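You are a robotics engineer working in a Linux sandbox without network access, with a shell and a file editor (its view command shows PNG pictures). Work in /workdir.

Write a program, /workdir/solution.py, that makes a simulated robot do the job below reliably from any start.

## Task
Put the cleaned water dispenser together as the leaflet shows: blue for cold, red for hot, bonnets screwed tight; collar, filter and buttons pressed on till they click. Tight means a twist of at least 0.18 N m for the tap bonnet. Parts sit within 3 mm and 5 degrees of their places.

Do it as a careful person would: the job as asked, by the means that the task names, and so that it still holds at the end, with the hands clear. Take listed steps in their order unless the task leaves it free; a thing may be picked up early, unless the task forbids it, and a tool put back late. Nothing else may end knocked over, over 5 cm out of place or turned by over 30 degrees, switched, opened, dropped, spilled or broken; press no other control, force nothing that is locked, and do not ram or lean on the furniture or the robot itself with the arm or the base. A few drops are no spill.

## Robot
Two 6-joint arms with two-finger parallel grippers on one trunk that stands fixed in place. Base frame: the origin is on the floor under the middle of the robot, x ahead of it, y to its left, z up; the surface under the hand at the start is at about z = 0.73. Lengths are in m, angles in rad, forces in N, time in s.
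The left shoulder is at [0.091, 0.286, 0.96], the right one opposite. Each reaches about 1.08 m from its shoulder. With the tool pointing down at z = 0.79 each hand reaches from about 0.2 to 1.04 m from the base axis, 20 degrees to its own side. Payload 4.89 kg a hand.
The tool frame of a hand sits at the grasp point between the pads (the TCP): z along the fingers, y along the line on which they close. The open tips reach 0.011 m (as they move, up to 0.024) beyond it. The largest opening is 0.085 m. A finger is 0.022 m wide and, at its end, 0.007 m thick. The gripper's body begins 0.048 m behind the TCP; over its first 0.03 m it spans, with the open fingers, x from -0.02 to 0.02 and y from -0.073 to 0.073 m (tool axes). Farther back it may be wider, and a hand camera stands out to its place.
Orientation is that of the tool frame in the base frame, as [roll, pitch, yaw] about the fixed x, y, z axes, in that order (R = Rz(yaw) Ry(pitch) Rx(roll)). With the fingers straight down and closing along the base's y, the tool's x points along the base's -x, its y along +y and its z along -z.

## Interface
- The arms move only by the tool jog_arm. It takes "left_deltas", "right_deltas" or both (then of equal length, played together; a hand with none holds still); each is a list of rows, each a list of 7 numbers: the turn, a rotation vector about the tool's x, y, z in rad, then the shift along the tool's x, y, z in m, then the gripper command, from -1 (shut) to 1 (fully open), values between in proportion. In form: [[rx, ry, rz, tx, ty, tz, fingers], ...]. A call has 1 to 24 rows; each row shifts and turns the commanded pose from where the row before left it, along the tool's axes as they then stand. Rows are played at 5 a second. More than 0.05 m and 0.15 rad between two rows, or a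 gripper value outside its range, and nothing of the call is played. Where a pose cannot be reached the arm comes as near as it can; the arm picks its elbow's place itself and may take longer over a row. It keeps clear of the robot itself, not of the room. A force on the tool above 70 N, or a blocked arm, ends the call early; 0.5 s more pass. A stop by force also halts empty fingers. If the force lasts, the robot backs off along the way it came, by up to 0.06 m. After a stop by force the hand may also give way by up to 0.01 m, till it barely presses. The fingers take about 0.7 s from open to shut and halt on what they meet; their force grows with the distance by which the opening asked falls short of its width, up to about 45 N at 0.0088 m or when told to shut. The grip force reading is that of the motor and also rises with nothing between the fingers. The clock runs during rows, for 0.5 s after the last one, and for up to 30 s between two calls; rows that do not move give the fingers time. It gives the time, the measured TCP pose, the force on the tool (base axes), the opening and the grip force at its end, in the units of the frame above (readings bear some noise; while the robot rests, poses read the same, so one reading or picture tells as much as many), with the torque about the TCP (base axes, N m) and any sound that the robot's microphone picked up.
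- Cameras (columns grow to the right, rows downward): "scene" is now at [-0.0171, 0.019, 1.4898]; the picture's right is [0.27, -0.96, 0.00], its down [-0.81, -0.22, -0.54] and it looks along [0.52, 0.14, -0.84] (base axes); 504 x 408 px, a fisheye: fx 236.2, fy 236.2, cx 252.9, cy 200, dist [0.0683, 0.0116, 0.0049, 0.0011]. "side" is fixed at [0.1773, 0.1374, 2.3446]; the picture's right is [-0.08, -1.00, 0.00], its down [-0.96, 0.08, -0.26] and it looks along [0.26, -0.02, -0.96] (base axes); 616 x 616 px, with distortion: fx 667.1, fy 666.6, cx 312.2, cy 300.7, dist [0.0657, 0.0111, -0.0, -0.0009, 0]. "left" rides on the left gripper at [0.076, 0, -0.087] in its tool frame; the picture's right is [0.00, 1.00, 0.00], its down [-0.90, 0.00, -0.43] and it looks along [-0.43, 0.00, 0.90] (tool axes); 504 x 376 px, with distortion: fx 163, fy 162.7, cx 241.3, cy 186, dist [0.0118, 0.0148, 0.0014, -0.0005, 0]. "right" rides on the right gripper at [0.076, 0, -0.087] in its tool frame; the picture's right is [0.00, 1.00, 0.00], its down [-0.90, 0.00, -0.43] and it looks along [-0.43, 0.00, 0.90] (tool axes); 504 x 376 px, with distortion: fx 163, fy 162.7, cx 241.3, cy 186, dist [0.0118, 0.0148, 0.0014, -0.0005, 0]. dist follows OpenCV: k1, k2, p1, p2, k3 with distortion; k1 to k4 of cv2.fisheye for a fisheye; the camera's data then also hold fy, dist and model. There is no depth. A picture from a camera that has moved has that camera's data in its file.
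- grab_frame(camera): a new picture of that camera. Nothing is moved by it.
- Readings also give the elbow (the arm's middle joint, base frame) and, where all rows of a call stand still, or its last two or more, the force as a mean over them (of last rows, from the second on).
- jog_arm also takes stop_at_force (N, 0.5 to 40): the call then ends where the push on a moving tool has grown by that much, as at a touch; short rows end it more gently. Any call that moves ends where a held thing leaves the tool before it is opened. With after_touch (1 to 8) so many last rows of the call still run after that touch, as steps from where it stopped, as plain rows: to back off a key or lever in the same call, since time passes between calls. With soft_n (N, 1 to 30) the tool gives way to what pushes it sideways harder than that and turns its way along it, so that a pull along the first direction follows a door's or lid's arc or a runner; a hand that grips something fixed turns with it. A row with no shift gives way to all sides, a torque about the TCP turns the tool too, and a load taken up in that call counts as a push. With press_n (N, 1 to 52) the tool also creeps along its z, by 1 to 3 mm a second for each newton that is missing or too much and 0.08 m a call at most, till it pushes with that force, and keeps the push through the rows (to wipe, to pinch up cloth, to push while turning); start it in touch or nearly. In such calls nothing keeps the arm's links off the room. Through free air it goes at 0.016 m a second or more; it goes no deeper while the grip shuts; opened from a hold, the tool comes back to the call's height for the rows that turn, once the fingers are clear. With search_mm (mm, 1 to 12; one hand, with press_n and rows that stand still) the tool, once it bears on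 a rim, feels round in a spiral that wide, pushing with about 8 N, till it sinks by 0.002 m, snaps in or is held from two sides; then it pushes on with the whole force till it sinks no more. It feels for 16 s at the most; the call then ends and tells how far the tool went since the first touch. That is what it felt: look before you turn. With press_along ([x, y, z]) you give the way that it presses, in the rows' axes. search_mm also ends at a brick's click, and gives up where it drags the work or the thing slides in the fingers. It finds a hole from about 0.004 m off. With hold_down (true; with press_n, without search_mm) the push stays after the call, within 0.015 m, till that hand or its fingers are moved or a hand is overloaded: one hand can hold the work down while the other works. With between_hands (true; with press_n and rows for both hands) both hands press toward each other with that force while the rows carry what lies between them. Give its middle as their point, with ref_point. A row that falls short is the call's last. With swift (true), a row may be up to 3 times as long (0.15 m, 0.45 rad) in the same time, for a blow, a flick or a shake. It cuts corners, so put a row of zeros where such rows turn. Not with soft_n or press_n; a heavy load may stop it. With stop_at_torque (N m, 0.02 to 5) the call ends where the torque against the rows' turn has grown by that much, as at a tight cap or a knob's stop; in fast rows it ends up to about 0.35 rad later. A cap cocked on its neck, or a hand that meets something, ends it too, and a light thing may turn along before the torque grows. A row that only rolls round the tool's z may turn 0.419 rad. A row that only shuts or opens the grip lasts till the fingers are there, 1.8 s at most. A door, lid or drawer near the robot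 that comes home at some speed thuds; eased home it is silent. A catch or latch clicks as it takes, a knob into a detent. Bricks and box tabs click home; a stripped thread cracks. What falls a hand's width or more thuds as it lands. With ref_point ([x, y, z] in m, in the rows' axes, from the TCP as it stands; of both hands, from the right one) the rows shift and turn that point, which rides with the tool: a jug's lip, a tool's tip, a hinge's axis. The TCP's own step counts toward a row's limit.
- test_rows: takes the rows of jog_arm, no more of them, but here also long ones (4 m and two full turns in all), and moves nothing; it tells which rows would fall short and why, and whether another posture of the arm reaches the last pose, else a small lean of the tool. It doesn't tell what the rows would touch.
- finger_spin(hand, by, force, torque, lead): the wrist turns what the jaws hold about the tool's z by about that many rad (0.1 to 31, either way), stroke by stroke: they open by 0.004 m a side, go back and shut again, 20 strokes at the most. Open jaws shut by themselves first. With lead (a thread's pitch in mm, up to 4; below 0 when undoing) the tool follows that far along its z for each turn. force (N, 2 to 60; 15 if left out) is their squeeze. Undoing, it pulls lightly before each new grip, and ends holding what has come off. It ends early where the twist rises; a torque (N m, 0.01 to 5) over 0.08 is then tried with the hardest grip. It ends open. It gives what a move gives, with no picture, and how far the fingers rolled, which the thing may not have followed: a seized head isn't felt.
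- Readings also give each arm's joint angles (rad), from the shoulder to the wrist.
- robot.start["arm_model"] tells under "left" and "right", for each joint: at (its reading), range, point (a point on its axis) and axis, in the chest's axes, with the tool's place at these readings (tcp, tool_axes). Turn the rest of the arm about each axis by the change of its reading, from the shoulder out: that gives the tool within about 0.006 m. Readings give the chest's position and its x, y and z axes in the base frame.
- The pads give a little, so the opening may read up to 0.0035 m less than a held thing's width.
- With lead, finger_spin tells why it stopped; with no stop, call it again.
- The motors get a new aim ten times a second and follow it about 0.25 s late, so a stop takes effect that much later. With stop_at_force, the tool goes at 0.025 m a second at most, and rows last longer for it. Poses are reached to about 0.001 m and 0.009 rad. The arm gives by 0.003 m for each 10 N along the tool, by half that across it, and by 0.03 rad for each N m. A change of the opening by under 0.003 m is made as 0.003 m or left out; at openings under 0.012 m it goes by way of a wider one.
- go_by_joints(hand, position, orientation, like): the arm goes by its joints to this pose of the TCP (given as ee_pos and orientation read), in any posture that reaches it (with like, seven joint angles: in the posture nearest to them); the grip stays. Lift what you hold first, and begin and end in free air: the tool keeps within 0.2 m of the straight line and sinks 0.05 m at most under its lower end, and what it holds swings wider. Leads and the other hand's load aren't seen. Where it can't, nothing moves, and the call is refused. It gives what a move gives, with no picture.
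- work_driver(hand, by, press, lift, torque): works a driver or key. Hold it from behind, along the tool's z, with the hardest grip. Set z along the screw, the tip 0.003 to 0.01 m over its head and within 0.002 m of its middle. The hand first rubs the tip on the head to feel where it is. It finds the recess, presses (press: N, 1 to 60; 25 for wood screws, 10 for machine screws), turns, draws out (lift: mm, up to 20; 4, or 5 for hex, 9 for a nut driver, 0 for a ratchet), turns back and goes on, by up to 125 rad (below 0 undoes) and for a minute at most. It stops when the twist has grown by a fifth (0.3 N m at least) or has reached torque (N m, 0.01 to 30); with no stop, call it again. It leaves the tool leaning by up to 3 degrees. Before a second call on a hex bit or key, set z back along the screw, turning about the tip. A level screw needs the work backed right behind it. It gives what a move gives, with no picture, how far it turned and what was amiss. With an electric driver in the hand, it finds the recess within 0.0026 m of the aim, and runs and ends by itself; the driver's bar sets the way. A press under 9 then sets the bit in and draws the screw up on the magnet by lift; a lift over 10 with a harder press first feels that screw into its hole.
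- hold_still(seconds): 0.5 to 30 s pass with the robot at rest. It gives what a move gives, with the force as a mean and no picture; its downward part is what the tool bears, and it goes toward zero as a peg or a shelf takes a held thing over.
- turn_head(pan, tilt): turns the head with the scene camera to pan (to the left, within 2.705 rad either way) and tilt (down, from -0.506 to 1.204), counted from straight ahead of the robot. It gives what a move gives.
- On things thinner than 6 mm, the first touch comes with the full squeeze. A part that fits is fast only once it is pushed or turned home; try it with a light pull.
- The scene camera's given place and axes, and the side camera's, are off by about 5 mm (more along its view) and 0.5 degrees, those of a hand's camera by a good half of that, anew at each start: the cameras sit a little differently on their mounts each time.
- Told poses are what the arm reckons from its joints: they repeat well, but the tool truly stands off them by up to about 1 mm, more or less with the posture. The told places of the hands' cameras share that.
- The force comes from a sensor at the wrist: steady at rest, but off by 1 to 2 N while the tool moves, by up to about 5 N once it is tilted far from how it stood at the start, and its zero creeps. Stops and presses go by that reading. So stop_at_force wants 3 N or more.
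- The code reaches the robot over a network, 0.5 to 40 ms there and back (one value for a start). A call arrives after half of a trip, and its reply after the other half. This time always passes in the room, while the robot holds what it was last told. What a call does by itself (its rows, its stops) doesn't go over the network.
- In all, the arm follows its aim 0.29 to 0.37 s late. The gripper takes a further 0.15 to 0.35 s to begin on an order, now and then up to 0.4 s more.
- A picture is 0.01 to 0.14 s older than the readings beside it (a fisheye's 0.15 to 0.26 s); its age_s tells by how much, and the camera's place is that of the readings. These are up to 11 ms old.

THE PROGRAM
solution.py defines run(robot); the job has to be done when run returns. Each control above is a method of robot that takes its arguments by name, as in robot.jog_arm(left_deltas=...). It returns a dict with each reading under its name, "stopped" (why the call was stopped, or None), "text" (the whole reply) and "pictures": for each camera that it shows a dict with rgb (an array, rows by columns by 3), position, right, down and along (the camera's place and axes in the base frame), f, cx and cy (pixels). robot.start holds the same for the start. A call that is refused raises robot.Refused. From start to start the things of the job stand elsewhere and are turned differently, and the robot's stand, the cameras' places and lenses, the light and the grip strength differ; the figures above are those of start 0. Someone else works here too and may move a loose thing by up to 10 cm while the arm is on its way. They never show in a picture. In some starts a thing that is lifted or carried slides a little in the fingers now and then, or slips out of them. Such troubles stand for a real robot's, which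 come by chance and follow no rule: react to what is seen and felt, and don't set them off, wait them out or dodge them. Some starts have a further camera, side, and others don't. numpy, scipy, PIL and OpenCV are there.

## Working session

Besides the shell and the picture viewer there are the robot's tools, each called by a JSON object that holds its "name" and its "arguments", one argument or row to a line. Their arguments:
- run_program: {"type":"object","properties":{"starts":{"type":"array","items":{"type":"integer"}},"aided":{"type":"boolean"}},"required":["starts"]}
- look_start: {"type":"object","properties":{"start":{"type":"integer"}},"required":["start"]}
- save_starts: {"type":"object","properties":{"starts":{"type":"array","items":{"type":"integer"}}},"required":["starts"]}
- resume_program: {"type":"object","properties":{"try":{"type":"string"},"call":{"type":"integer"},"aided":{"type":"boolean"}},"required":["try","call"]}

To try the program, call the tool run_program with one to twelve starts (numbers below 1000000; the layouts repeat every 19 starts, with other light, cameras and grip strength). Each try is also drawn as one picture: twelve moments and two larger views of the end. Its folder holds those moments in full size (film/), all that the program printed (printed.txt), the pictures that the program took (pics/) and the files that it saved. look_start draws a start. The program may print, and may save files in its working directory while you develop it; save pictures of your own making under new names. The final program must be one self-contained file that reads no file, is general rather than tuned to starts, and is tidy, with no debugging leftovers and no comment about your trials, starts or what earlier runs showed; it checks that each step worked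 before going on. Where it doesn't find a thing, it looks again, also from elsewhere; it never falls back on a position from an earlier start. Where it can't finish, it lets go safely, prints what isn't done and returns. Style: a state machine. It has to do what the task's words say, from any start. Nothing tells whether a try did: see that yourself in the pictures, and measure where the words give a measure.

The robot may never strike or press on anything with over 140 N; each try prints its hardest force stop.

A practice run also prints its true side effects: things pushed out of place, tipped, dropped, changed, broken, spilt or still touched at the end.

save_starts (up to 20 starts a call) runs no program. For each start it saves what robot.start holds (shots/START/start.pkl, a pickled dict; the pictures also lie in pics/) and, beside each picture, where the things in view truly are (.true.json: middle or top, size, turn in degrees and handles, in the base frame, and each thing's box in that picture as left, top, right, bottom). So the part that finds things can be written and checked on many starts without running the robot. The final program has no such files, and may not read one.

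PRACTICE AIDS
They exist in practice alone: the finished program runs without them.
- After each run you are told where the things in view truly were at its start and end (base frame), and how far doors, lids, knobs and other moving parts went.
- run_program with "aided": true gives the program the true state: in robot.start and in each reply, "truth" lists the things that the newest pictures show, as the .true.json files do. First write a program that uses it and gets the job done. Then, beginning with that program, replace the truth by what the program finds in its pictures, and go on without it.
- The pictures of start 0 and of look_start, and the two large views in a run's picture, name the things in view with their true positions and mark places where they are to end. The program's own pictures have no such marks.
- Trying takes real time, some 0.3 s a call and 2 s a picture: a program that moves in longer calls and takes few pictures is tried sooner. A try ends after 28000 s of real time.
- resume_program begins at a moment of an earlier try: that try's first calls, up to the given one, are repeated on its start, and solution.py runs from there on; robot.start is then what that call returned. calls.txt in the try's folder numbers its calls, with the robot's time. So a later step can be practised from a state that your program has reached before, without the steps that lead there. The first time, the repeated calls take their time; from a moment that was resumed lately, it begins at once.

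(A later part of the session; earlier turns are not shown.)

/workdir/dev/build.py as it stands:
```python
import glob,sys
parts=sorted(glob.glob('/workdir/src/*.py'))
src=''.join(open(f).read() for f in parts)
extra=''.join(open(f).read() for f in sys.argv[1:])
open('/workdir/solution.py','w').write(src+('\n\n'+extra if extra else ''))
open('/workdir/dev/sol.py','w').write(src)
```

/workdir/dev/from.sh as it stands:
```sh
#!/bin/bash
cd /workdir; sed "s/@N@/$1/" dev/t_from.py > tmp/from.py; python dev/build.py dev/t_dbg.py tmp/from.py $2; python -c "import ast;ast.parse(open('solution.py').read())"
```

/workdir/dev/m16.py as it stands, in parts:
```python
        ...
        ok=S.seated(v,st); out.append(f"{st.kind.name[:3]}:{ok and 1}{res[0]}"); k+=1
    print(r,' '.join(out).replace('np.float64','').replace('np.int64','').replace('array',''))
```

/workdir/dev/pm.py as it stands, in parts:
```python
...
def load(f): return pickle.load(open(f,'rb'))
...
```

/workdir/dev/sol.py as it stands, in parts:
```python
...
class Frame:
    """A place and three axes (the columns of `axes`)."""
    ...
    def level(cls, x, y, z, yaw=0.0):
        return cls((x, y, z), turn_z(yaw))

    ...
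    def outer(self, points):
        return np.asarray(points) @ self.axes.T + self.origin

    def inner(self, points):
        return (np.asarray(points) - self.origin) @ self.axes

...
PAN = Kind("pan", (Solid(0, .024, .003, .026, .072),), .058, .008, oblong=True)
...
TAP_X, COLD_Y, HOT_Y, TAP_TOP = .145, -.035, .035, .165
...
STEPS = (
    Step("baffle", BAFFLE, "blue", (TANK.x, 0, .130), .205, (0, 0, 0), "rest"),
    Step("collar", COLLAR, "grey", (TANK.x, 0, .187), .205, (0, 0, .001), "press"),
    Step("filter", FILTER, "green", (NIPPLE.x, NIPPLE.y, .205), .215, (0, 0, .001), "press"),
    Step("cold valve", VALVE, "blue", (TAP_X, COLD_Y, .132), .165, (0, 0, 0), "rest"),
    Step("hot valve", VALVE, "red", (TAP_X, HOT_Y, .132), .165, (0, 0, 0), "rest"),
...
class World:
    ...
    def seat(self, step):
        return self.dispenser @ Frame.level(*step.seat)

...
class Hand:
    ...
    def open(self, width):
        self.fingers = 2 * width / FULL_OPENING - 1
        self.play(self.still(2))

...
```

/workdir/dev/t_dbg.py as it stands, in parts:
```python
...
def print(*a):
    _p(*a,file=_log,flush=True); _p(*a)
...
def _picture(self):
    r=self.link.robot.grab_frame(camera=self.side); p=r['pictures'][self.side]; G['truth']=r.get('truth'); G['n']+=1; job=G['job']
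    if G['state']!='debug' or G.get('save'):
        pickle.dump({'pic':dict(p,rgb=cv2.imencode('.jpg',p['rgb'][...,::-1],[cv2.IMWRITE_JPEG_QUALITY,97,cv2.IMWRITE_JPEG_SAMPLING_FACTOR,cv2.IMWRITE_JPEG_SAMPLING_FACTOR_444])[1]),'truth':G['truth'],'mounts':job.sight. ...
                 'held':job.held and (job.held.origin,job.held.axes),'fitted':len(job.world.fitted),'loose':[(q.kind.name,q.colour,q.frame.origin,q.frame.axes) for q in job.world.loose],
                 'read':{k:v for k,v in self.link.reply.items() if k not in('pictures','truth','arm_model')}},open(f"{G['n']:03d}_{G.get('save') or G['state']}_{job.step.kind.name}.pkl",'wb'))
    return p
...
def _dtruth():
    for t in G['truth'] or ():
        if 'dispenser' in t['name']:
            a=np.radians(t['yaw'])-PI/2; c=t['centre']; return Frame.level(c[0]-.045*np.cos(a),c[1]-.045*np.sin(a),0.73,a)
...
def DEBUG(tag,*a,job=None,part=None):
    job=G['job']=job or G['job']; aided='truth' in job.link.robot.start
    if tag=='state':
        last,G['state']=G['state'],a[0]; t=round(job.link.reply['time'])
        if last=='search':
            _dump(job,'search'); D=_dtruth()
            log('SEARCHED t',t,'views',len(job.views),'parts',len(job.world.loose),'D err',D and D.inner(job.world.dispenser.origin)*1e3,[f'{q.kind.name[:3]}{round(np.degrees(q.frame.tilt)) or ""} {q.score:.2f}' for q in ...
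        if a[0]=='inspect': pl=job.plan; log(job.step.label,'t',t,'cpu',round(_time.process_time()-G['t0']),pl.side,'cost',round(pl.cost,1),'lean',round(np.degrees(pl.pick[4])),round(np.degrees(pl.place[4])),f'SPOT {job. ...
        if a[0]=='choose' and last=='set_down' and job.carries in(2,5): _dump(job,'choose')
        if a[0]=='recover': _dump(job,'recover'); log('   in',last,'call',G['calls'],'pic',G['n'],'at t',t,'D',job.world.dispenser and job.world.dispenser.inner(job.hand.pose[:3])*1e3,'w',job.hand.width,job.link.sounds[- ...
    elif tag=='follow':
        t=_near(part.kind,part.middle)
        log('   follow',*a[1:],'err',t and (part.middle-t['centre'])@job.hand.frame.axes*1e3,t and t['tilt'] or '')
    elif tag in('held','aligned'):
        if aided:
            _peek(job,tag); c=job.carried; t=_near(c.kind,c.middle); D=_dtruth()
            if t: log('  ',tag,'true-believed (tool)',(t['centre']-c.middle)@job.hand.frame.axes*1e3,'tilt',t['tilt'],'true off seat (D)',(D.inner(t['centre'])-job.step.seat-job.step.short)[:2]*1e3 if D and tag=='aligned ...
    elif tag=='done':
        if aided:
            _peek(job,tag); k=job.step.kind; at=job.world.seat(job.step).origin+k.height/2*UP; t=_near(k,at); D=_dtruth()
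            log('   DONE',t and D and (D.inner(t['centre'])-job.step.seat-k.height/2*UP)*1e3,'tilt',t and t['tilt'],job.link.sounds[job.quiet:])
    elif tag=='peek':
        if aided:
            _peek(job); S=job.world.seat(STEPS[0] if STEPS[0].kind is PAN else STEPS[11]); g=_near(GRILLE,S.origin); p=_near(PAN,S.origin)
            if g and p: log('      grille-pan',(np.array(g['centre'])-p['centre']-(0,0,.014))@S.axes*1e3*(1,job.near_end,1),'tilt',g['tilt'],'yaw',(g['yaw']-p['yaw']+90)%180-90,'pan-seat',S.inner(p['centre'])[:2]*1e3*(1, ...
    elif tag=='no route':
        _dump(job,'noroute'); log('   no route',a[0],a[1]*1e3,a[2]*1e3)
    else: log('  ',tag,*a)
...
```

{"name": "run_program", "arguments": {
  "starts": [211,212,213,214,215,216,217,218,219,220,221,222]
}}

```text
start 211: the program ran to its end; ended at 1553 s after 693 calls; force stops 0; side effects: none; picture: runs/047_start211/film.png
truly, at the start (base frame, m): tank baffle middle [0.51, 0.276, 0.756], turned 11.0 degrees; tap valve middle [0.599, -0.203, 0.759], turned -41.0 degrees; tap spring middle [0.285, 0.007, 0.742], turned 79.0 degrees; tap valve middle [0.445, 0.158, 0.759], turned -127.0 degrees; tap spring middle [0.337, 0.126, 0.742], turned 90.0 degrees; drip pan middle [0.361, 0.379, 0.742], turned -180.0 degrees; drip grille middle [0.366, -0.252, 0.741], turned -97.0 degrees; bottle collar middle [0.502, -0.328, 0.758], turned -99.0 degrees; air filter middle [0.268, -0.149, 0.743], turned -13.0 degrees; tap bonnet middle [0.452, -0.154, 0.74], turned 24.0 degrees; tap button middle [0.382, 0.167, 0.738], turned 48.0 degrees; tap bonnet middle [0.354, -0.365, 0.74], turned 23.0 degrees; tap button middle [0.345, -0.134, 0.738], turned 169.0 degrees; desk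 water dispenser middle [0.47, 0.0, 0.837], turned -90.0 degrees; leaflet middle [0.805, 0.269, 0.863], turned -85.0 degrees; pack of surface wipes middle [0.85, -0.48, 0.756], turned -82.0 degrees
truly, at the end (base frame, m): tank baffle middle [0.512, -0.001, 0.886], turned 14.0 degrees; tap valve middle [0.365, 0.033, 0.891], turned -37.0 degrees; tap spring middle [0.365, 0.034, 0.888], turned 20.0 degrees; tap valve middle [0.364, -0.036, 0.891], turned -161.0 degrees; tap spring middle [0.364, -0.035, 0.888], turned 101.0 degrees; drip pan middle [0.366, -0.002, 0.746], turned 90.0 degrees; drip grille middle [0.367, -0.002, 0.76], turned 90.0 degrees; bottle collar middle [0.512, -0.002, 0.945], turned -97.0 degrees; air filter middle [0.44, -0.074, 0.948], turned -10.0 degrees; tap bonnet middle [0.365, -0.036, 0.895], turned -23.0 degrees; tap button middle [0.365, 0.033, 0.919], turned 56.0 degrees; tap bonnet middle [0.365, 0.034, 0.895], turned 0.0 degrees; tap button middle [0.364, -0.036, 0.919], turned -167.0 degrees
The dispenser is put together.

start 212: the program ran to its end; ended at 1520 s after 698 calls; force stops 0; side effects: none; picture: runs/047_start212/film.png
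truly, at the start (base frame, m): tank baffle middle [0.709, -0.302, 0.756], turned 6.0 degrees; tap valve middle [0.704, -0.2, 0.759], turned -69.0 degrees; tap spring middle [0.888, -0.293, 0.742], turned 136.0 degrees; tap valve middle [0.647, -0.194, 0.759], turned 77.0 degrees; tap spring middle [0.946, -0.217, 0.742], turned -4.0 degrees; drip pan middle [0.841, -0.471, 0.742], turned 109.0 degrees; drip grille middle [0.887, 0.299, 0.741], turned -16.0 degrees; bottle collar middle [0.706, 0.318, 0.758], turned 168.0 degrees; air filter middle [0.643, 0.184, 0.743], turned -125.0 degrees; tap bonnet middle [0.905, 0.158, 0.74], turned -35.0 degrees; tap button middle [0.843, -0.237, 0.738], turned -111.0 degrees; tap bonnet middle [0.806, 0.116, 0.74], turned -97.0 degrees; tap button middle [0.86, 0.081, 0.738], turned 117.0 degrees; leaflet middle [0.472, -0.341, 0.863], turned 102.0 degrees; desk water dispenser middle [0.78, -0.05, 0.837], turned 90.0 degrees
truly, at the end (base frame, m): tank baffle middle [0.734, -0.049, 0.886], turned 161.0 degrees; tap valve middle [0.881, -0.083, 0.891], turned 132.0 degrees; tap spring middle [0.88, -0.084, 0.888], turned 8.0 degrees; tap valve middle [0.881, -0.013, 0.891], turned -91.0 degrees; tap spring middle [0.88, -0.014, 0.888], turned -56.0 degrees; drip pan middle [0.88, -0.049, 0.746], turned -90.0 degrees; drip grille middle [0.88, -0.05, 0.76], turned 90.0 degrees; bottle collar middle [0.734, -0.048, 0.945], turned -1.0 degrees; air filter middle [0.806, 0.024, 0.948], turned 78.0 degrees; tap bonnet middle [0.881, -0.013, 0.895], turned 68.0 degrees; tap button middle [0.881, -0.083, 0.919], turned 55.0 degrees; tap bonnet middle [0.881, -0.083, 0.895], turned -24.0 degrees; tap button middle [0.881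, -0.013, 0.919], turned -167.0 degrees; leaflet middle [0.472, -0.341, 0.863], turned 102.0 degrees
The dispenser is put together.

start 213: the program ran to its end; ended at 2392 s after 1159 calls; force stops 0; side effects: none; picture: runs/047_start213/film.png
truly, at the start (base frame, m): tank baffle middle [0.774, -0.162, 0.756], turned 42.0 degrees; tap valve middle [0.889, 0.44, 0.759], turned 113.0 degrees; tap spring middle [0.637, 0.004, 0.742], turned 97.0 degrees; tap valve middle [0.912, -0.16, 0.759], turned -158.0 degrees; tap spring middle [0.995, -0.044, 0.742], turned -156.0 degrees; drip pan middle [0.834, -0.331, 0.742], turned -175.0 degrees; drip grille middle [0.922, 0.292, 0.741], turned 88.0 degrees; bottle collar middle [0.663, 0.491, 0.758], turned -9.0 degrees; air filter middle [1.008, 0.142, 0.743], turned 34.0 degrees; tap bonnet middle [0.709, 0.241, 0.74], turned -129.0 degrees; tap button middle [0.948, -0.028, 0.738], turned -170.0 degrees; tap bonnet middle [0.745, 0.31, 0.74], turned -27.0 degrees; tap button middle [0.543, 0.285, 0.738], turned -26.0 degrees; leaflet middle [0.484, -0.243, 0.863], turned 85.0 degrees; pack of surface wipes middle [0.45, 0.58, 0.756], turned 98.0 degrees
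truly, at the end (base frame, m): tank baffle middle [0.784, 0.1, 0.886], turned -150.0 degrees; tap valve middle [0.93, 0.065, 0.891], turned 16.0 degrees; tap spring middle [0.931, 0.065, 0.888], turned 19.0 degrees; tap valve middle [0.93, 0.136, 0.891], turned -147.0 degrees; tap spring middle [0.929, 0.136, 0.888], turned -80.0 degrees; drip pan middle [0.929, 0.1, 0.746], turned -90.0 degrees; drip grille middle [0.929, 0.098, 0.76], turned 90.0 degrees; bottle collar middle [0.783, 0.1, 0.945], turned -164.0 degrees; air filter middle [0.855, 0.172, 0.948], turned 135.0 degrees; tap bonnet middle [0.93, 0.135, 0.895], turned -128.0 degrees; tap button middle [0.93, 0.065, 0.919], turned -163.0 degrees; tap bonnet middle [0.93, 0.065, 0.895], turned 19.0 degrees; tap button middle [0.93, 0.136, 0.919], turned -8.0 degrees; leaflet middle [0.484, -0.243, 0.863], turned 85.0 degrees
collar: it slipped out of the fingers
cold bonnet: the dispenser is no longer where it was
hot bonnet: the part is no longer where it was
hot button: it slipped out of the fingers
drip pan: it slipped out of the fingers
The dispenser is put together.

start 214: the program ran to its end; ended at 1692 s after 799 calls; force stops 0; side effects: none; picture: runs/047_start214/film.png
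truly, at the start (base frame, m): tank baffle middle [0.639, -0.42, 0.756], turned -153.0 degrees; tap valve middle [0.743, 0.237, 0.759], turned 63.0 degrees; tap spring middle [0.763, -0.336, 0.742], turned -177.0 degrees; tap valve middle [0.631, -0.327, 0.759], turned 97.0 degrees; tap spring middle [0.666, -0.558, 0.742], turned 77.0 degrees; drip pan middle [0.832, -0.474, 0.742], turned -121.0 degrees; drip grille middle [0.858, 0.15, 0.741], turned -139.0 degrees; bottle collar middle [0.62, 0.165, 0.758], turned 59.0 degrees; air filter middle [0.836, 0.038, 0.743], turned 124.0 degrees; tap bonnet middle [0.757, 0.31, 0.74], turned -113.0 degrees; tap button middle [0.763, -0.235, 0.738], turned -125.0 degrees; tap bonnet middle [0.575, 0.317, 0.74], turned -102.0 degrees; tap button middle [0.601, 0.024, 0.738], turned 93.0 degrees; leaflet middle [0.409, -0.428, 0.863], turned 84.0 degrees; desk water dispenser middle [0.73, -0.1, 0.837], turned 90.0 degrees
truly, at the end (base frame, m): tank baffle middle [0.684, -0.098, 0.886], turned 5.0 degrees; tap valve middle [0.831, -0.134, 0.891], turned -162.0 degrees; tap spring middle [0.831, -0.133, 0.888], turned -31.0 degrees; tap valve middle [0.831, -0.064, 0.891], turned -91.0 degrees; tap spring middle [0.83, -0.063, 0.888], turned -18.0 degrees; drip pan middle [0.831, -0.099, 0.746], turned 89.0 degrees; drip grille middle [0.831, -0.1, 0.76], turned -91.0 degrees; bottle collar middle [0.684, -0.099, 0.945], turned -122.0 degrees; air filter middle [0.756, -0.027, 0.948], turned -25.0 degrees; tap bonnet middle [0.831, -0.063, 0.895], turned -122.0 degrees; tap button middle [0.831, -0.134, 0.919], turned -88.0 degrees; tap bonnet middle [0.831, -0.133, 0.895], turned -75.0 degrees; tap button middle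 [0.831, -0.064, 0.919], turned -140.0 degrees; leaflet middle [0.409, -0.428, 0.863], turned 84.0 degrees
collar: it slipped out of the fingers
hot spring: it slipped out of the fingers
The dispenser is put together.

start 215: the program ran to its end; ended at 1508 s after 649 calls; force stops 0; side effects: none; picture: runs/047_start215/film.png
truly, at the start (base frame, m): tank baffle middle [0.611, 0.276, 0.756], turned -43.0 degrees; tap valve middle [0.669, -0.322, 0.759], turned -69.0 degrees; tap spring middle [0.717, 0.184, 0.742], turned -153.0 degrees; tap valve middle [0.419, 0.151, 0.759], turned -85.0 degrees; tap spring middle [0.645, 0.105, 0.742], turned 54.0 degrees; drip pan middle [0.494, 0.109, 0.742], turned -75.0 degrees; drip grille middle [0.561, -0.291, 0.741], turned -66.0 degrees; bottle collar middle [0.78, -0.466, 0.758], turned -87.0 degrees; air filter middle [0.403, -0.377, 0.743], turned -118.0 degrees; tap bonnet middle [0.748, -0.247, 0.74], turned -22.0 degrees; tap button middle [0.387, 0.013, 0.738], turned 53.0 degrees; tap bonnet middle [0.466, -0.237, 0.74], turned 142.0 degrees; tap button middle [0.365, -0.119, 0.738], turned 107.0 degrees; desk water dispenser middle [0.57, -0.1, 0.837], turned -90.0 degrees; leaflet middle [0.875, 0.186, 0.863], turned -89.0 degrees
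truly, at the end (base frame, m): tank baffle middle [0.618, -0.1, 0.886], turned -45.0 degrees; tap valve middle [0.469, -0.067, 0.891], turned -67.0 degrees; tap spring middle [0.471, -0.135, 0.888], turned -178.0 degrees; tap valve middle [0.471, -0.136, 0.891], turned -84.0 degrees; drip pan middle [0.471, -0.1, 0.746], turned -90.0 degrees; drip grille middle [0.47, -0.101, 0.76], turned -90.0 degrees; bottle collar middle [0.617, -0.1, 0.945], turned -58.0 degrees; air filter middle [0.545, -0.173, 0.948], turned -115.0 degrees; tap bonnet middle [0.47, -0.066, 0.895], turned -6.0 degrees; tap button middle [0.469, -0.067, 0.919], turned 49.0 degrees; tap bonnet middle [0.47, -0.136, 0.895], turned 164.0 degrees; tap button middle [0.471, -0.136, 0.919], turned 86.0 degrees
The dispenser is put together.

start 216: the program ran to its end; ended at 1294 s after 596 calls; force stops 0; side effects: none; picture: runs/047_start216/film.png
truly, at the start (base frame, m): tank baffle middle [0.66, 0.293, 0.756], turned 148.0 degrees; tap valve middle [0.426, 0.194, 0.759], turned 152.0 degrees; tap spring middle [0.576, 0.153, 0.742], turned -45.0 degrees; tap valve middle [0.53, 0.404, 0.759], turned 135.0 degrees; tap spring middle [0.441, 0.141, 0.742], turned -76.0 degrees; drip pan middle [0.506, 0.188, 0.742], turned -90.0 degrees; drip grille middle [0.433, -0.216, 0.741], turned 77.0 degrees; bottle collar middle [0.584, -0.24, 0.758], turned -155.0 degrees; tap bonnet middle [0.385, -0.021, 0.74], turned -36.0 degrees; tap button middle [0.394, 0.101, 0.738], turned -153.0 degrees; tap bonnet middle [0.452, -0.419, 0.74], turned -38.0 degrees; tap button middle [0.661, 0.171, 0.738], turned -141.0 degrees; desk water dispenser middle [0.57, 0.0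, 0.837], turned -90.0 degrees
truly, at the end (base frame, m): tank baffle middle [0.617, 0.0, 0.886], turned 149.0 degrees; tap valve middle [0.469, 0.035, 0.891], turned 155.0 degrees; tap spring middle [0.469, -0.035, 0.888], turned 1.0 degrees; tap valve middle [0.469, -0.035, 0.891], turned 136.0 degrees; tap spring middle [0.47, 0.035, 0.888], turned -68.0 degrees; drip pan middle [0.471, -0.001, 0.746], turned 90.0 degrees; drip grille middle [0.472, -0.002, 0.76], turned -90.0 degrees; bottle collar middle [0.617, 0.0, 0.945], turned -160.0 degrees; air filter middle [0.545, -0.072, 0.948], turned 75.0 degrees; tap bonnet middle [0.47, 0.035, 0.895], turned -54.0 degrees; tap button middle [0.469, 0.035, 0.919], turned -159.0 degrees; tap bonnet middle [0.47, -0.035, 0.895], turned -23.0 degrees; tap button middle [0.469, -0.035, 0.919], turned -96.0 degrees
The dispenser is put together.

start 217: the program ran to its end; ended at 1495 s after 672 calls; force stops 0; side effects: none; picture: runs/047_start217/film.png
truly, at the start (base frame, m): tank baffle middle [0.635, 0.306, 0.756], turned -86.0 degrees; tap valve middle [0.586, -0.057, 0.759], turned 42.0 degrees; tap valve middle [0.545, 0.361, 0.759], turned 152.0 degrees; tap spring middle [0.497, 0.271, 0.742], turned 110.0 degrees; drip pan middle [0.442, 0.49, 0.742], turned -106.0 degrees; drip grille middle [0.418, -0.148, 0.741], turned -97.0 degrees; bottle collar middle [0.75, -0.183, 0.758], turned -91.0 degrees; air filter middle [0.561, -0.263, 0.743], turned 21.0 degrees; tap bonnet middle [0.593, -0.11, 0.74], turned 174.0 degrees; tap button middle [0.446, 0.281, 0.738], turned -171.0 degrees; tap bonnet middle [0.496, -0.197, 0.74], turned -40.0 degrees; tap button middle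 [0.417, -0.299, 0.738], turned 22.0 degrees; desk water dispenser middle [0.57, 0.1, 0.837], turned -90.0 degrees; leaflet middle [0.853, 0.488, 0.863], turned -79.0 degrees
truly, at the end (base frame, m): tank baffle middle [0.617, 0.099, 0.886], turned -86.0 degrees; tap valve middle [0.47, 0.134, 0.891], turned 17.0 degrees; tap valve middle [0.469, 0.065, 0.891], turned 151.0 degrees; tap spring middle [0.47, 0.134, 0.888], turned 117.0 degrees; drip pan middle [0.471, 0.098, 0.746], turned 90.0 degrees; drip grille middle [0.471, 0.097, 0.76], turned 90.0 degrees; bottle collar middle [0.617, 0.1, 0.945], turned -90.0 degrees; air filter middle [0.545, 0.028, 0.948], turned 27.0 degrees; tap bonnet middle [0.47, 0.134, 0.895], turned -176.0 degrees; tap button middle [0.47, 0.134, 0.919], turned -169.0 degrees; tap bonnet middle [0.47, 0.064, 0.895], turned -32.0 degrees; tap button middle [0.469, 0.065, 0.919], turned 18.0 degrees
The dispenser is put together.

start 218: the program ran to its end; ended at 1407 s after 634 calls; force stops 0; side effects: none; picture: runs/047_start218/film.png
truly, at the start (base frame, m): tank baffle middle [0.612, 0.352, 0.756], turned -122.0 degrees; tap valve middle [0.55, -0.278, 0.759], turned -152.0 degrees; tap spring middle [0.481, 0.49, 0.742], turned 16.0 degrees; tap valve middle [0.412, 0.52, 0.759], turned -43.0 degrees; tap spring middle [0.634, 0.245, 0.742], turned -126.0 degrees; drip pan middle [0.413, 0.329, 0.742], turned -79.0 degrees; drip grille middle [0.418, -0.162, 0.741], turned -90.0 degrees; bottle collar middle [0.673, -0.214, 0.758], turned -172.0 degrees; air filter middle [0.694, -0.08, 0.743], turned -175.0 degrees; tap bonnet middle [0.589, -0.072, 0.74], turned -175.0 degrees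; tap button middle [0.511, 0.262, 0.738], turned -79.0 degrees; tap bonnet middle [0.48, -0.089, 0.74], turned 9.0 degrees; tap button middle [0.485, -0.18, 0.738], turned 176.0 degrees; desk water dispenser middle [0.57, 0.1, 0.837], turned -90.0 degrees
truly, at the end (base frame, m): tank baffle middle [0.617, 0.099, 0.886], turned -122.0 degrees; tap valve middle [0.469, 0.133, 0.891], turned -150.0 degrees; tap spring middle [0.469, 0.132, 0.888], turned 10.0 degrees; tap valve middle [0.469, 0.063, 0.891], turned -61.0 degrees; tap spring middle [0.47, 0.062, 0.888], turned -61.0 degrees; drip pan middle [0.47, 0.097, 0.746], turned 91.0 degrees; drip grille middle [0.471, 0.096, 0.76], turned 91.0 degrees; bottle collar middle [0.616, 0.099, 0.945], turned -171.0 degrees; air filter middle [0.545, 0.027, 0.948], turned 153.0 degrees; tap bonnet middle [0.47, 0.063, 0.895], turned 146.0 degrees; tap button middle [0.469, 0.133, 0.919], turned -50.0 degrees; tap bonnet middle [0.469, 0.133, 0.895], turned 21.0 degrees; tap button middle [0.469, 0.063, 0.919], turned 176.0 degrees
The dispenser is put together.

start 219: the program ran to its end; ended at 1958 s after 872 calls; force stops 0; side effects: none; picture: runs/047_start219/film.png
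truly, at the start (base frame, m): tank baffle middle [0.594, 0.197, 0.756], turned -67.0 degrees; tap valve middle [0.805, -0.178, 0.759], turned -30.0 degrees; tap spring middle [0.32, 0.311, 0.742], turned 68.0 degrees; tap valve middle [0.545, 0.104, 0.759], turned 106.0 degrees; tap spring middle [0.735, 0.051, 0.742], turned 155.0 degrees; drip pan middle [0.444, 0.164, 0.742], turned 128.0 degrees; drip grille middle [0.408, -0.258, 0.741], turned 94.0 degrees; bottle collar middle [0.619, -0.439, 0.758], turned 19.0 degrees; air filter middle [0.639, -0.207, 0.743], turned -34.0 degrees; tap bonnet middle [0.604, -0.282, 0.74], turned 2.0 degrees; tap button middle [0.398, 0.344, 0.738], turned -150.0 degrees; tap bonnet middle [0.456, -0.408, 0.74], turned -52.0 degrees; tap button middle [0.327, -0.131, 0.738], turned 21.0 degrees; desk water dispenser middle [0.52, -0.05, 0.837], turned -90.0 degrees
truly, at the end (base frame, m): tank baffle middle [0.565, -0.05, 0.886], turned -68.0 degrees; tap valve middle [0.417, -0.016, 0.891], turned -28.0 degrees; tap spring middle [0.417, -0.087, 0.888], turned 71.0 degrees; tap valve middle [0.418, -0.086, 0.891], turned 169.0 degrees; tap spring middle [0.417, -0.016, 0.888], turned -175.0 degrees; drip pan middle [0.418, -0.052, 0.746], turned 90.0 degrees; drip grille middle [0.419, -0.054, 0.76], turned -90.0 degrees; bottle collar middle [0.565, -0.051, 0.945], turned 15.0 degrees; air filter middle [0.493, -0.123, 0.948], turned -78.0 degrees; tap bonnet middle [0.417, -0.016, 0.895], turned 14.0 degrees; tap button middle [0.417, -0.016, 0.919], turned -152.0 degrees; tap bonnet middle [0.418, -0.086, 0.895], turned -34.0 degrees; tap button middle [0.418, -0.086, 0.919], turned 37.0 degrees
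baffle: the part is no longer where it was
grille: it is not seen on its seat
The dispenser is put together.

start 220: the program ran to its end; ended at 2083 s after 1081 calls; force stops 0; side effects: none; picture: runs/047_start220/film.png
truly, at the start (base frame, m): tank baffle middle [0.796, 0.451, 0.756], turned 16.0 degrees; tap valve middle [0.499, 0.194, 0.759], turned 97.0 degrees; tap spring middle [0.74, 0.223, 0.742], turned 147.0 degrees; tap valve middle [0.49, -0.058, 0.759], turned 106.0 degrees; tap spring middle [0.849, 0.039, 0.742], turned 65.0 degrees; drip pan middle [0.585, 0.477, 0.742], turned -33.0 degrees; drip grille middle [0.522, -0.245, 0.741], turned -109.0 degrees; bottle collar middle [0.821, -0.195, 0.758], turned 111.0 degrees; air filter middle [0.944, 0.025, 0.743], turned 46.0 degrees; tap bonnet middle [0.665, -0.316, 0.74], turned 174.0 degrees; tap button middle [0.883, 0.142, 0.738], turned 74.0 degrees; tap bonnet middle [0.586, -0.066, 0.74], turned -146.0 degrees; tap button middle [0.505, -0.124, 0.738], turned -137.0 degrees; desk water dispenser middle [0.67, 0.1, 0.837], turned -90.0 degrees
truly, at the end (base frame, m): tank baffle middle [0.712, 0.1, 0.886], turned 16.0 degrees; tap valve middle [0.564, 0.127, 0.891], turned 89.0 degrees; tap spring middle [0.563, 0.127, 0.888], turned -112.0 degrees; tap valve middle [0.566, 0.058, 0.891], turned 106.0 degrees; tap spring middle [0.566, 0.057, 0.888], turned -106.0 degrees; drip pan middle [0.566, 0.093, 0.746], turned 92.0 degrees; drip grille middle [0.566, 0.092, 0.76], turned 92.0 degrees; bottle collar middle [0.712, 0.099, 0.945], turned 109.0 degrees; air filter middle [0.643, 0.024, 0.948], turned 149.0 degrees; tap bonnet middle [0.564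, 0.128, 0.895], turned -164.0 degrees; tap button middle [0.564, 0.127, 0.919], turned 19.0 degrees; tap bonnet middle [0.566, 0.058, 0.895], turned 177.0 degrees; tap button middle [0.566, 0.058, 0.919], turned -143.0 degrees
hot bonnet: it slipped out of the fingers
hot button: the part is no longer where it was
The dispenser is put together.

start 221: the program ran to its end; ended at 1520 s after 670 calls; force stops 0; side effects: none; picture: runs/047_start221/film.png
truly, at the start (base frame, m): tank baffle middle [0.705, 0.339, 0.756], turned 141.0 degrees; tap valve middle [0.649, -0.221, 0.759], turned 47.0 degrees; tap spring middle [0.484, 0.235, 0.742], turned -178.0 degrees; tap valve middle [0.622, 0.109, 0.759], turned -34.0 degrees; tap spring middle [0.67, 0.165, 0.742], turned -41.0 degrees; drip pan middle [0.766, 0.145, 0.742], turned 127.0 degrees; drip grille middle [0.639, -0.335, 0.741], turned 91.0 degrees; bottle collar middle [0.822, -0.473, 0.758], turned -78.0 degrees; air filter middle [0.511, -0.301, 0.743], turned -106.0 degrees; tap bonnet middle [0.539, -0.225, 0.74], turned 84.0 degrees; tap button middle [0.578, 0.154, 0.738], turned 128.0 degrees; tap bonnet middle [0.749, -0.197, 0.74], turned -45.0 degrees; tap button middle [0.494, 0.089, 0.738], turned -47.0 degrees; desk water dispenser middle [0.67, -0.05, 0.837], turned -90.0 degrees
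truly, at the end (base frame, m): tank baffle middle [0.716, -0.051, 0.886], turned 139.0 degrees; tap valve middle [0.568, -0.017, 0.891], turned 12.0 degrees; tap spring middle [0.568, -0.087, 0.888], turned 179.0 degrees; tap valve middle [0.568, -0.087, 0.891], turned -5.0 degrees; tap spring middle [0.568, -0.018, 0.888], turned -66.0 degrees; drip pan middle [0.569, -0.053, 0.746], turned -90.0 degrees; drip grille middle [0.568, -0.053, 0.76], turned 90.0 degrees; bottle collar middle [0.715, -0.051, 0.945], turned -72.0 degrees; air filter middle [0.644, -0.124, 0.948], turned -108.0 degrees; tap bonnet middle [0.568, -0.017, 0.895], turned 98.0 degrees; tap button middle [0.568, -0.017, 0.919], turned 130.0 degrees; tap bonnet middle [0.568, -0.087, 0.895], turned -86.0 degrees; tap button middle [0.568, -0.087, 0.919], turned -41.0 degrees
The dispenser is put together.

start 222: the program ran to its end; ended at 1751 s after 862 calls; force stops 0; side effects: none; picture: runs/047_start222/film.png
truly, at the start (base frame, m): tank baffle middle [0.81, -0.297, 0.756], turned -29.0 degrees; tap valve middle [0.719, 0.245, 0.759], turned -164.0 degrees; tap spring middle [0.925, -0.299, 0.742], turned 134.0 degrees; tap valve middle [0.581, 0.006, 0.759], turned 135.0 degrees; tap spring middle [0.713, -0.294, 0.742], turned -79.0 degrees; drip pan middle [0.807, -0.155, 0.742], turned 157.0 degrees; drip grille middle [0.845, 0.388, 0.741], turned 97.0 degrees; bottle collar middle [0.623, 0.368, 0.758], turned 57.0 degrees; air filter middle [0.602, 0.134, 0.743], turned -136.0 degrees; tap bonnet middle [0.92, 0.253, 0.74], turned -110.0 degrees; tap button middle [0.921, -0.221, 0.738], turned 129.0 degrees; tap bonnet middle [0.965, 0.086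, 0.74], turned 57.0 degrees; tap button middle [0.797, 0.267, 0.738], turned 159.0 degrees; leaflet middle [0.488, -0.239, 0.863], turned 89.0 degrees; pack of surface wipes middle [0.4, 0.53, 0.756], turned 98.0 degrees; desk water dispenser middle [0.78, 0.05, 0.837], turned 90.0 degrees
truly, at the end (base frame, m): tank baffle middle [0.735, 0.051, 0.886], turned 127.0 degrees; tap valve middle [0.881, 0.015, 0.891], turned -28.0 degrees; tap spring middle [0.881, 0.086, 0.888], turned 96.0 degrees; tap spring middle [0.882, 0.015, 0.888], turned 99.0 degrees; drip pan middle [0.88, 0.051, 0.746], turned -90.0 degrees; drip grille middle [0.88, 0.052, 0.76], turned 90.0 degrees; bottle collar middle [0.734, 0.05, 0.945], turned -104.0 degrees; air filter middle [0.806, 0.122, 0.948], turned 82.0 degrees; tap bonnet middle [0.881, 0.015, 0.895], turned -119.0 degrees; tap button middle [0.881, 0.015, 0.919], turned 31.0 degrees; tap bonnet middle [0.881, 0.085, 0.895], turned 146.0 degrees; tap button middle [0.881, 0.085, 0.919], turned 0.0 degrees
hot bonnet: the part is no longer where it was
The dispenser is put together.
```

```bash
cd /workdir; rm -rf runs/047_*/pics; for f in logs/027_start16[4-9].txt logs/027_start17[0-4].txt logs/046_start155.txt logs/046_start162.txt; do echo == $f; grep -E "grille-pan|nudged" $f | sed 's/np.float64//g' | cut -c1-130 | head -8; done
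```

```text
== logs/027_start164.txt
   nudged (0, 1, 0) 0.0015 left None [ 40. -35.] 0.0
   nudged (0, -1, 0) 0.0015 right None [-40. -35.] 0.0
   nudged (0, 1, 0) 0.0 left None [ 70. -35.] 0.0
   nudged (1, 0, 0) 0.005 left None [ 30. -45.] 0.0
== logs/027_start165.txt
   nudged (0, 1, 0) 0.0015 left None [-100.  -40.] 0.0
   nudged (0, -1, 0) 0.0015 right None [ 80. -40.] 0.0
   nudged (0, 1, 0) 0.0 left None [-100.  -40.] 0.0
   nudged (1, 0, 0) 0.005 left None [90. 60.] 0.0
== logs/027_start166.txt
   nudged (0, 1, 0) 0.0015 left None [ 40. -35.] 0.0
   nudged (0, -1, 0) 0.0015 right None [-30. -35.] 0.0
   nudged (0, 1, 0) 0.0 left None [ 40. -35.] 0.0
   nudged (1, 0, 0) 0.005 left None [ 30. -40.] 0.0
== logs/027_start167.txt
   nudged (0, 1, 0) 0.0015 left None [ 70. -35.] 0.0
   nudged (0, -1, 0) 0.0015 right None [-80. -40.] 0.0
   nudged (0, 1, 0) 0.0 left None [ 70. -35.] 0.0
   nudged (1, 0, 0) 0.005 right None [-30. -45.] 0.0
== logs/027_start168.txt
   nudged (0, 1, 0) 0.0015 left None [ 70. -35.] 0.0
   nudged (0, -1, 0) 0.0015 right None [-80. -40.] 0.0
   nudged (0, 1, 0) 0.0 left None [ 70. -35.] 0.0
   nudged (1, 0, 0) 0.005 left None [ 30. -45.] 0.0
== logs/027_start169.txt
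   nudged (0, 1, 0) 0.0015 left None [ 70. -35.] 0.0
   nudged (0, -1, 0) 0.0015 right stopped in row 10 (right hand): the force on the tool changed by as much as was asked; the comma
   nudged (0, 1, 0) 0.0 left None [ 70. -35.] 0.0
   nudged (1, 0, 0) 0.005 right None [-30. -45.] 0.0
== logs/027_start170.txt
   nudged (0, 1, 0) 0.0015 left None [ 70. -35.] 0.0
   nudged (0, -1, 0) 0.0015 right None [-30. -35.] 0.0
   nudged (0, 1, 0) 0.0 left None [ 70. -35.] 0.0
   nudged (1, 0, 0) 0.005 left None [ 30. -45.] 0.0
== logs/027_start171.txt
   nudged (0, 1, 0) 0.0015 left None [ 40. -35.] 0.0
   nudged (0, -1, 0) 0.0015 right None [-80. -40.] 0.0
   nudged (0, 1, 0) 0.0 left None [ 40. -35.] 0.0
   nudged (1, 0, 0) 0.005 left None [ 40. -45.] 0.0
== logs/027_start172.txt
   nudged (0, 1, 0) 0.0015 left None [ 70. -35.] 0.0
   nudged (0, -1, 0) 0.0015 right None [-90. -40.] 0.0
   nudged (0, 1, 0) 0.0 left None [ 70. -35.] 0.0
   nudged (1, 0, 0) 0.005 left None [ 40. -45.] 0.0
== logs/027_start173.txt
   nudged (0, 1, 0) 0.0015 left None [ 70. -35.] 0.0
   nudged (0, -1, 0) 0.0015 right None [80. 55.] 0.0
   nudged (0, 1, 0) 0.0 left None [ 70. -35.] 0.0
   nudged (1, 0, 0) 0.005 left None [ 50. -45.] 0.0
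== logs/027_start174.txt
   nudged (0, 1, 0) 0.0015 left None [-90. -40.] 0.0
   nudged (0, -1, 0) 0.0015 right None [ 80. -40.] 0.0
   nudged (0, 1, 0) 0.0 left None [-90. -40.] 0.0
   nudged (1, 0, 0) 0.005 left None [90. 65.] 0.0
== logs/046_start155.txt
      grille-pan [17.  4.  9.] tilt 0 yaw 0.0 pan-seat [-2.3 -3.3]
   nudged (0, (1.0), 0) 0.003 left False [-100.  -40.] 0.0 2.7
      grille-pan [12.  1.  6.] tilt 14 yaw 0.0 pan-seat [-2.3 -3.3]
   nudged (0, (-1.0), 0) 0.0 right False [ 80. -40.] 0.0 -0.0
      grille-pan [12.  1.  6.] tilt 14 yaw 0.0 pan-seat [-2.3 -2.3]
   nudged (1, 0, 0) 0.004 left False [90. 60.] 0.0 3.7
      grille-pan [1. 1. 0.] tilt 0 yaw 1.0 pan-seat [-2.3 -2.3]
== logs/046_start162.txt
      grille-pan [11.   0.9  6. ] tilt 14 yaw 0.0 pan-seat [-0.6  1.3]
   nudged (0, (-1.0), 0) 0.003 right False [-80. -40.] 0.0 3.3
      grille-pan [10.  -0.1  6. ] tilt 14 yaw 0.0 pan-seat [-0.6  1.3]
   nudged (0, (1.0), 0) 0.0 left False [ 70. -35.] 0.0 -0.3
      grille-pan [10.  -0.1  6. ] tilt 14 yaw 0.0 pan-seat [-0.6  1.3]
   nudged (1, 0, 0) 0.004 right False [-30. -45.] 0.0 3.2
      grille-pan [-1.  0.  0.] tilt 0 yaw 0.0 pan-seat [-0.6  1.3]
```

```bash
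cd /workdir; cat dev/t_plates.py | cut -c1-260; python - <<'E'
import json,glob
f=sorted(glob.glob('/workdir/shots/0/pics/*.true.json'))
print(f[:2])
for t in json.load(open(f[0])) if isinstance(json.load(open(f[0])),list) else json.load(open(f[0])).values():
    print(str(t)[:600])
E
```

```text
_ALL=STEPS; STEPS=_ALL[11:]+_ALL[:11]
_bodies=World.bodies
World.bodies=lambda self,without=None: _bodies(self,without)+([(s.kind,self.seat(s)) for s in _ALL[1:11]] if self.dispenser and self.loose else [])
_adv=Assembly.advance
def _advance(self):
    nxt=_adv(self)
    return self.finish if len(self.world.fitted)==2 else nxt
_advance.__name__='advance'; Assembly.advance=_advance
MOST_TROUBLES=1
['/workdir/shots/0/pics/000_left.true.json', '/workdir/shots/0/pics/000_right.true.json']
0.0
[{'name': 'tank baffle', 'centre': [0.589, 0.503, 0.756], 'size': [0.1, 0.1, 0.052], 'yaw': -92.0, 'tilt': 0, 'foot_top_z': [0.73, 0.782], 'box': [256, 93, 302, 143]}, {'name': 'tap valve', 'centre': [0.462, -0.051, 0.759], 'size': [0.018, 0.018, 0.058], 'yaw': -124.0, 'tilt': 0, 'foot_top_z': [0.73, 0.788], 'box': [-58, 19, -16, 41]}, {'name': 'tap spring', 'centre': [0.688, 0.382, 0.742], 'size': [0.014, 0.014, 0.024], 'yaw': 71.0, 'tilt': 0, 'foot_top_z': [0.73, 0.754], 'box': [223, 157, 229, 164]}, {'name': 'tap valve', 'centre': [0.48, 0.249, 0.759], 'size': [0.018, 0.018, 0.058], 'yaw': 
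```

```bash
cd /workdir; python - <<'E'
s=open('dev/t_dbg.py').read()
a="S=job.world.seat(STEPS[0] if STEPS[0].kind is PAN else STEPS[11]); g="
assert a in s
s=s.replace(a,"G['D']=_dtruth() or G.get('D') or job.world.dispenser; S=G['D']@Frame.level(TAP_X,0,.004); g=")
s=s.replace("'pan-seat',S.inner(p['centre'])[:2]*1e3*(1,job.near_end))","'pan-seat',S.inner(p['centre'])[:2]*1e3*(1,job.near_end),'believed',S.inner(job.world.dispenser.outer((TAP_X,0,0)))[:2]*1e3*(1,job.near_end))")
s=s.replace("G['truth']=r.get('truth');","G['truth']=r.get('truth'); G['D']=_dtruth() or G.get('D');")
open('dev/t_dbg.py','w').write(s)
E
python dev/build.py dev/t_dbg.py dev/t_plates.py
```

```text
(no output)
```

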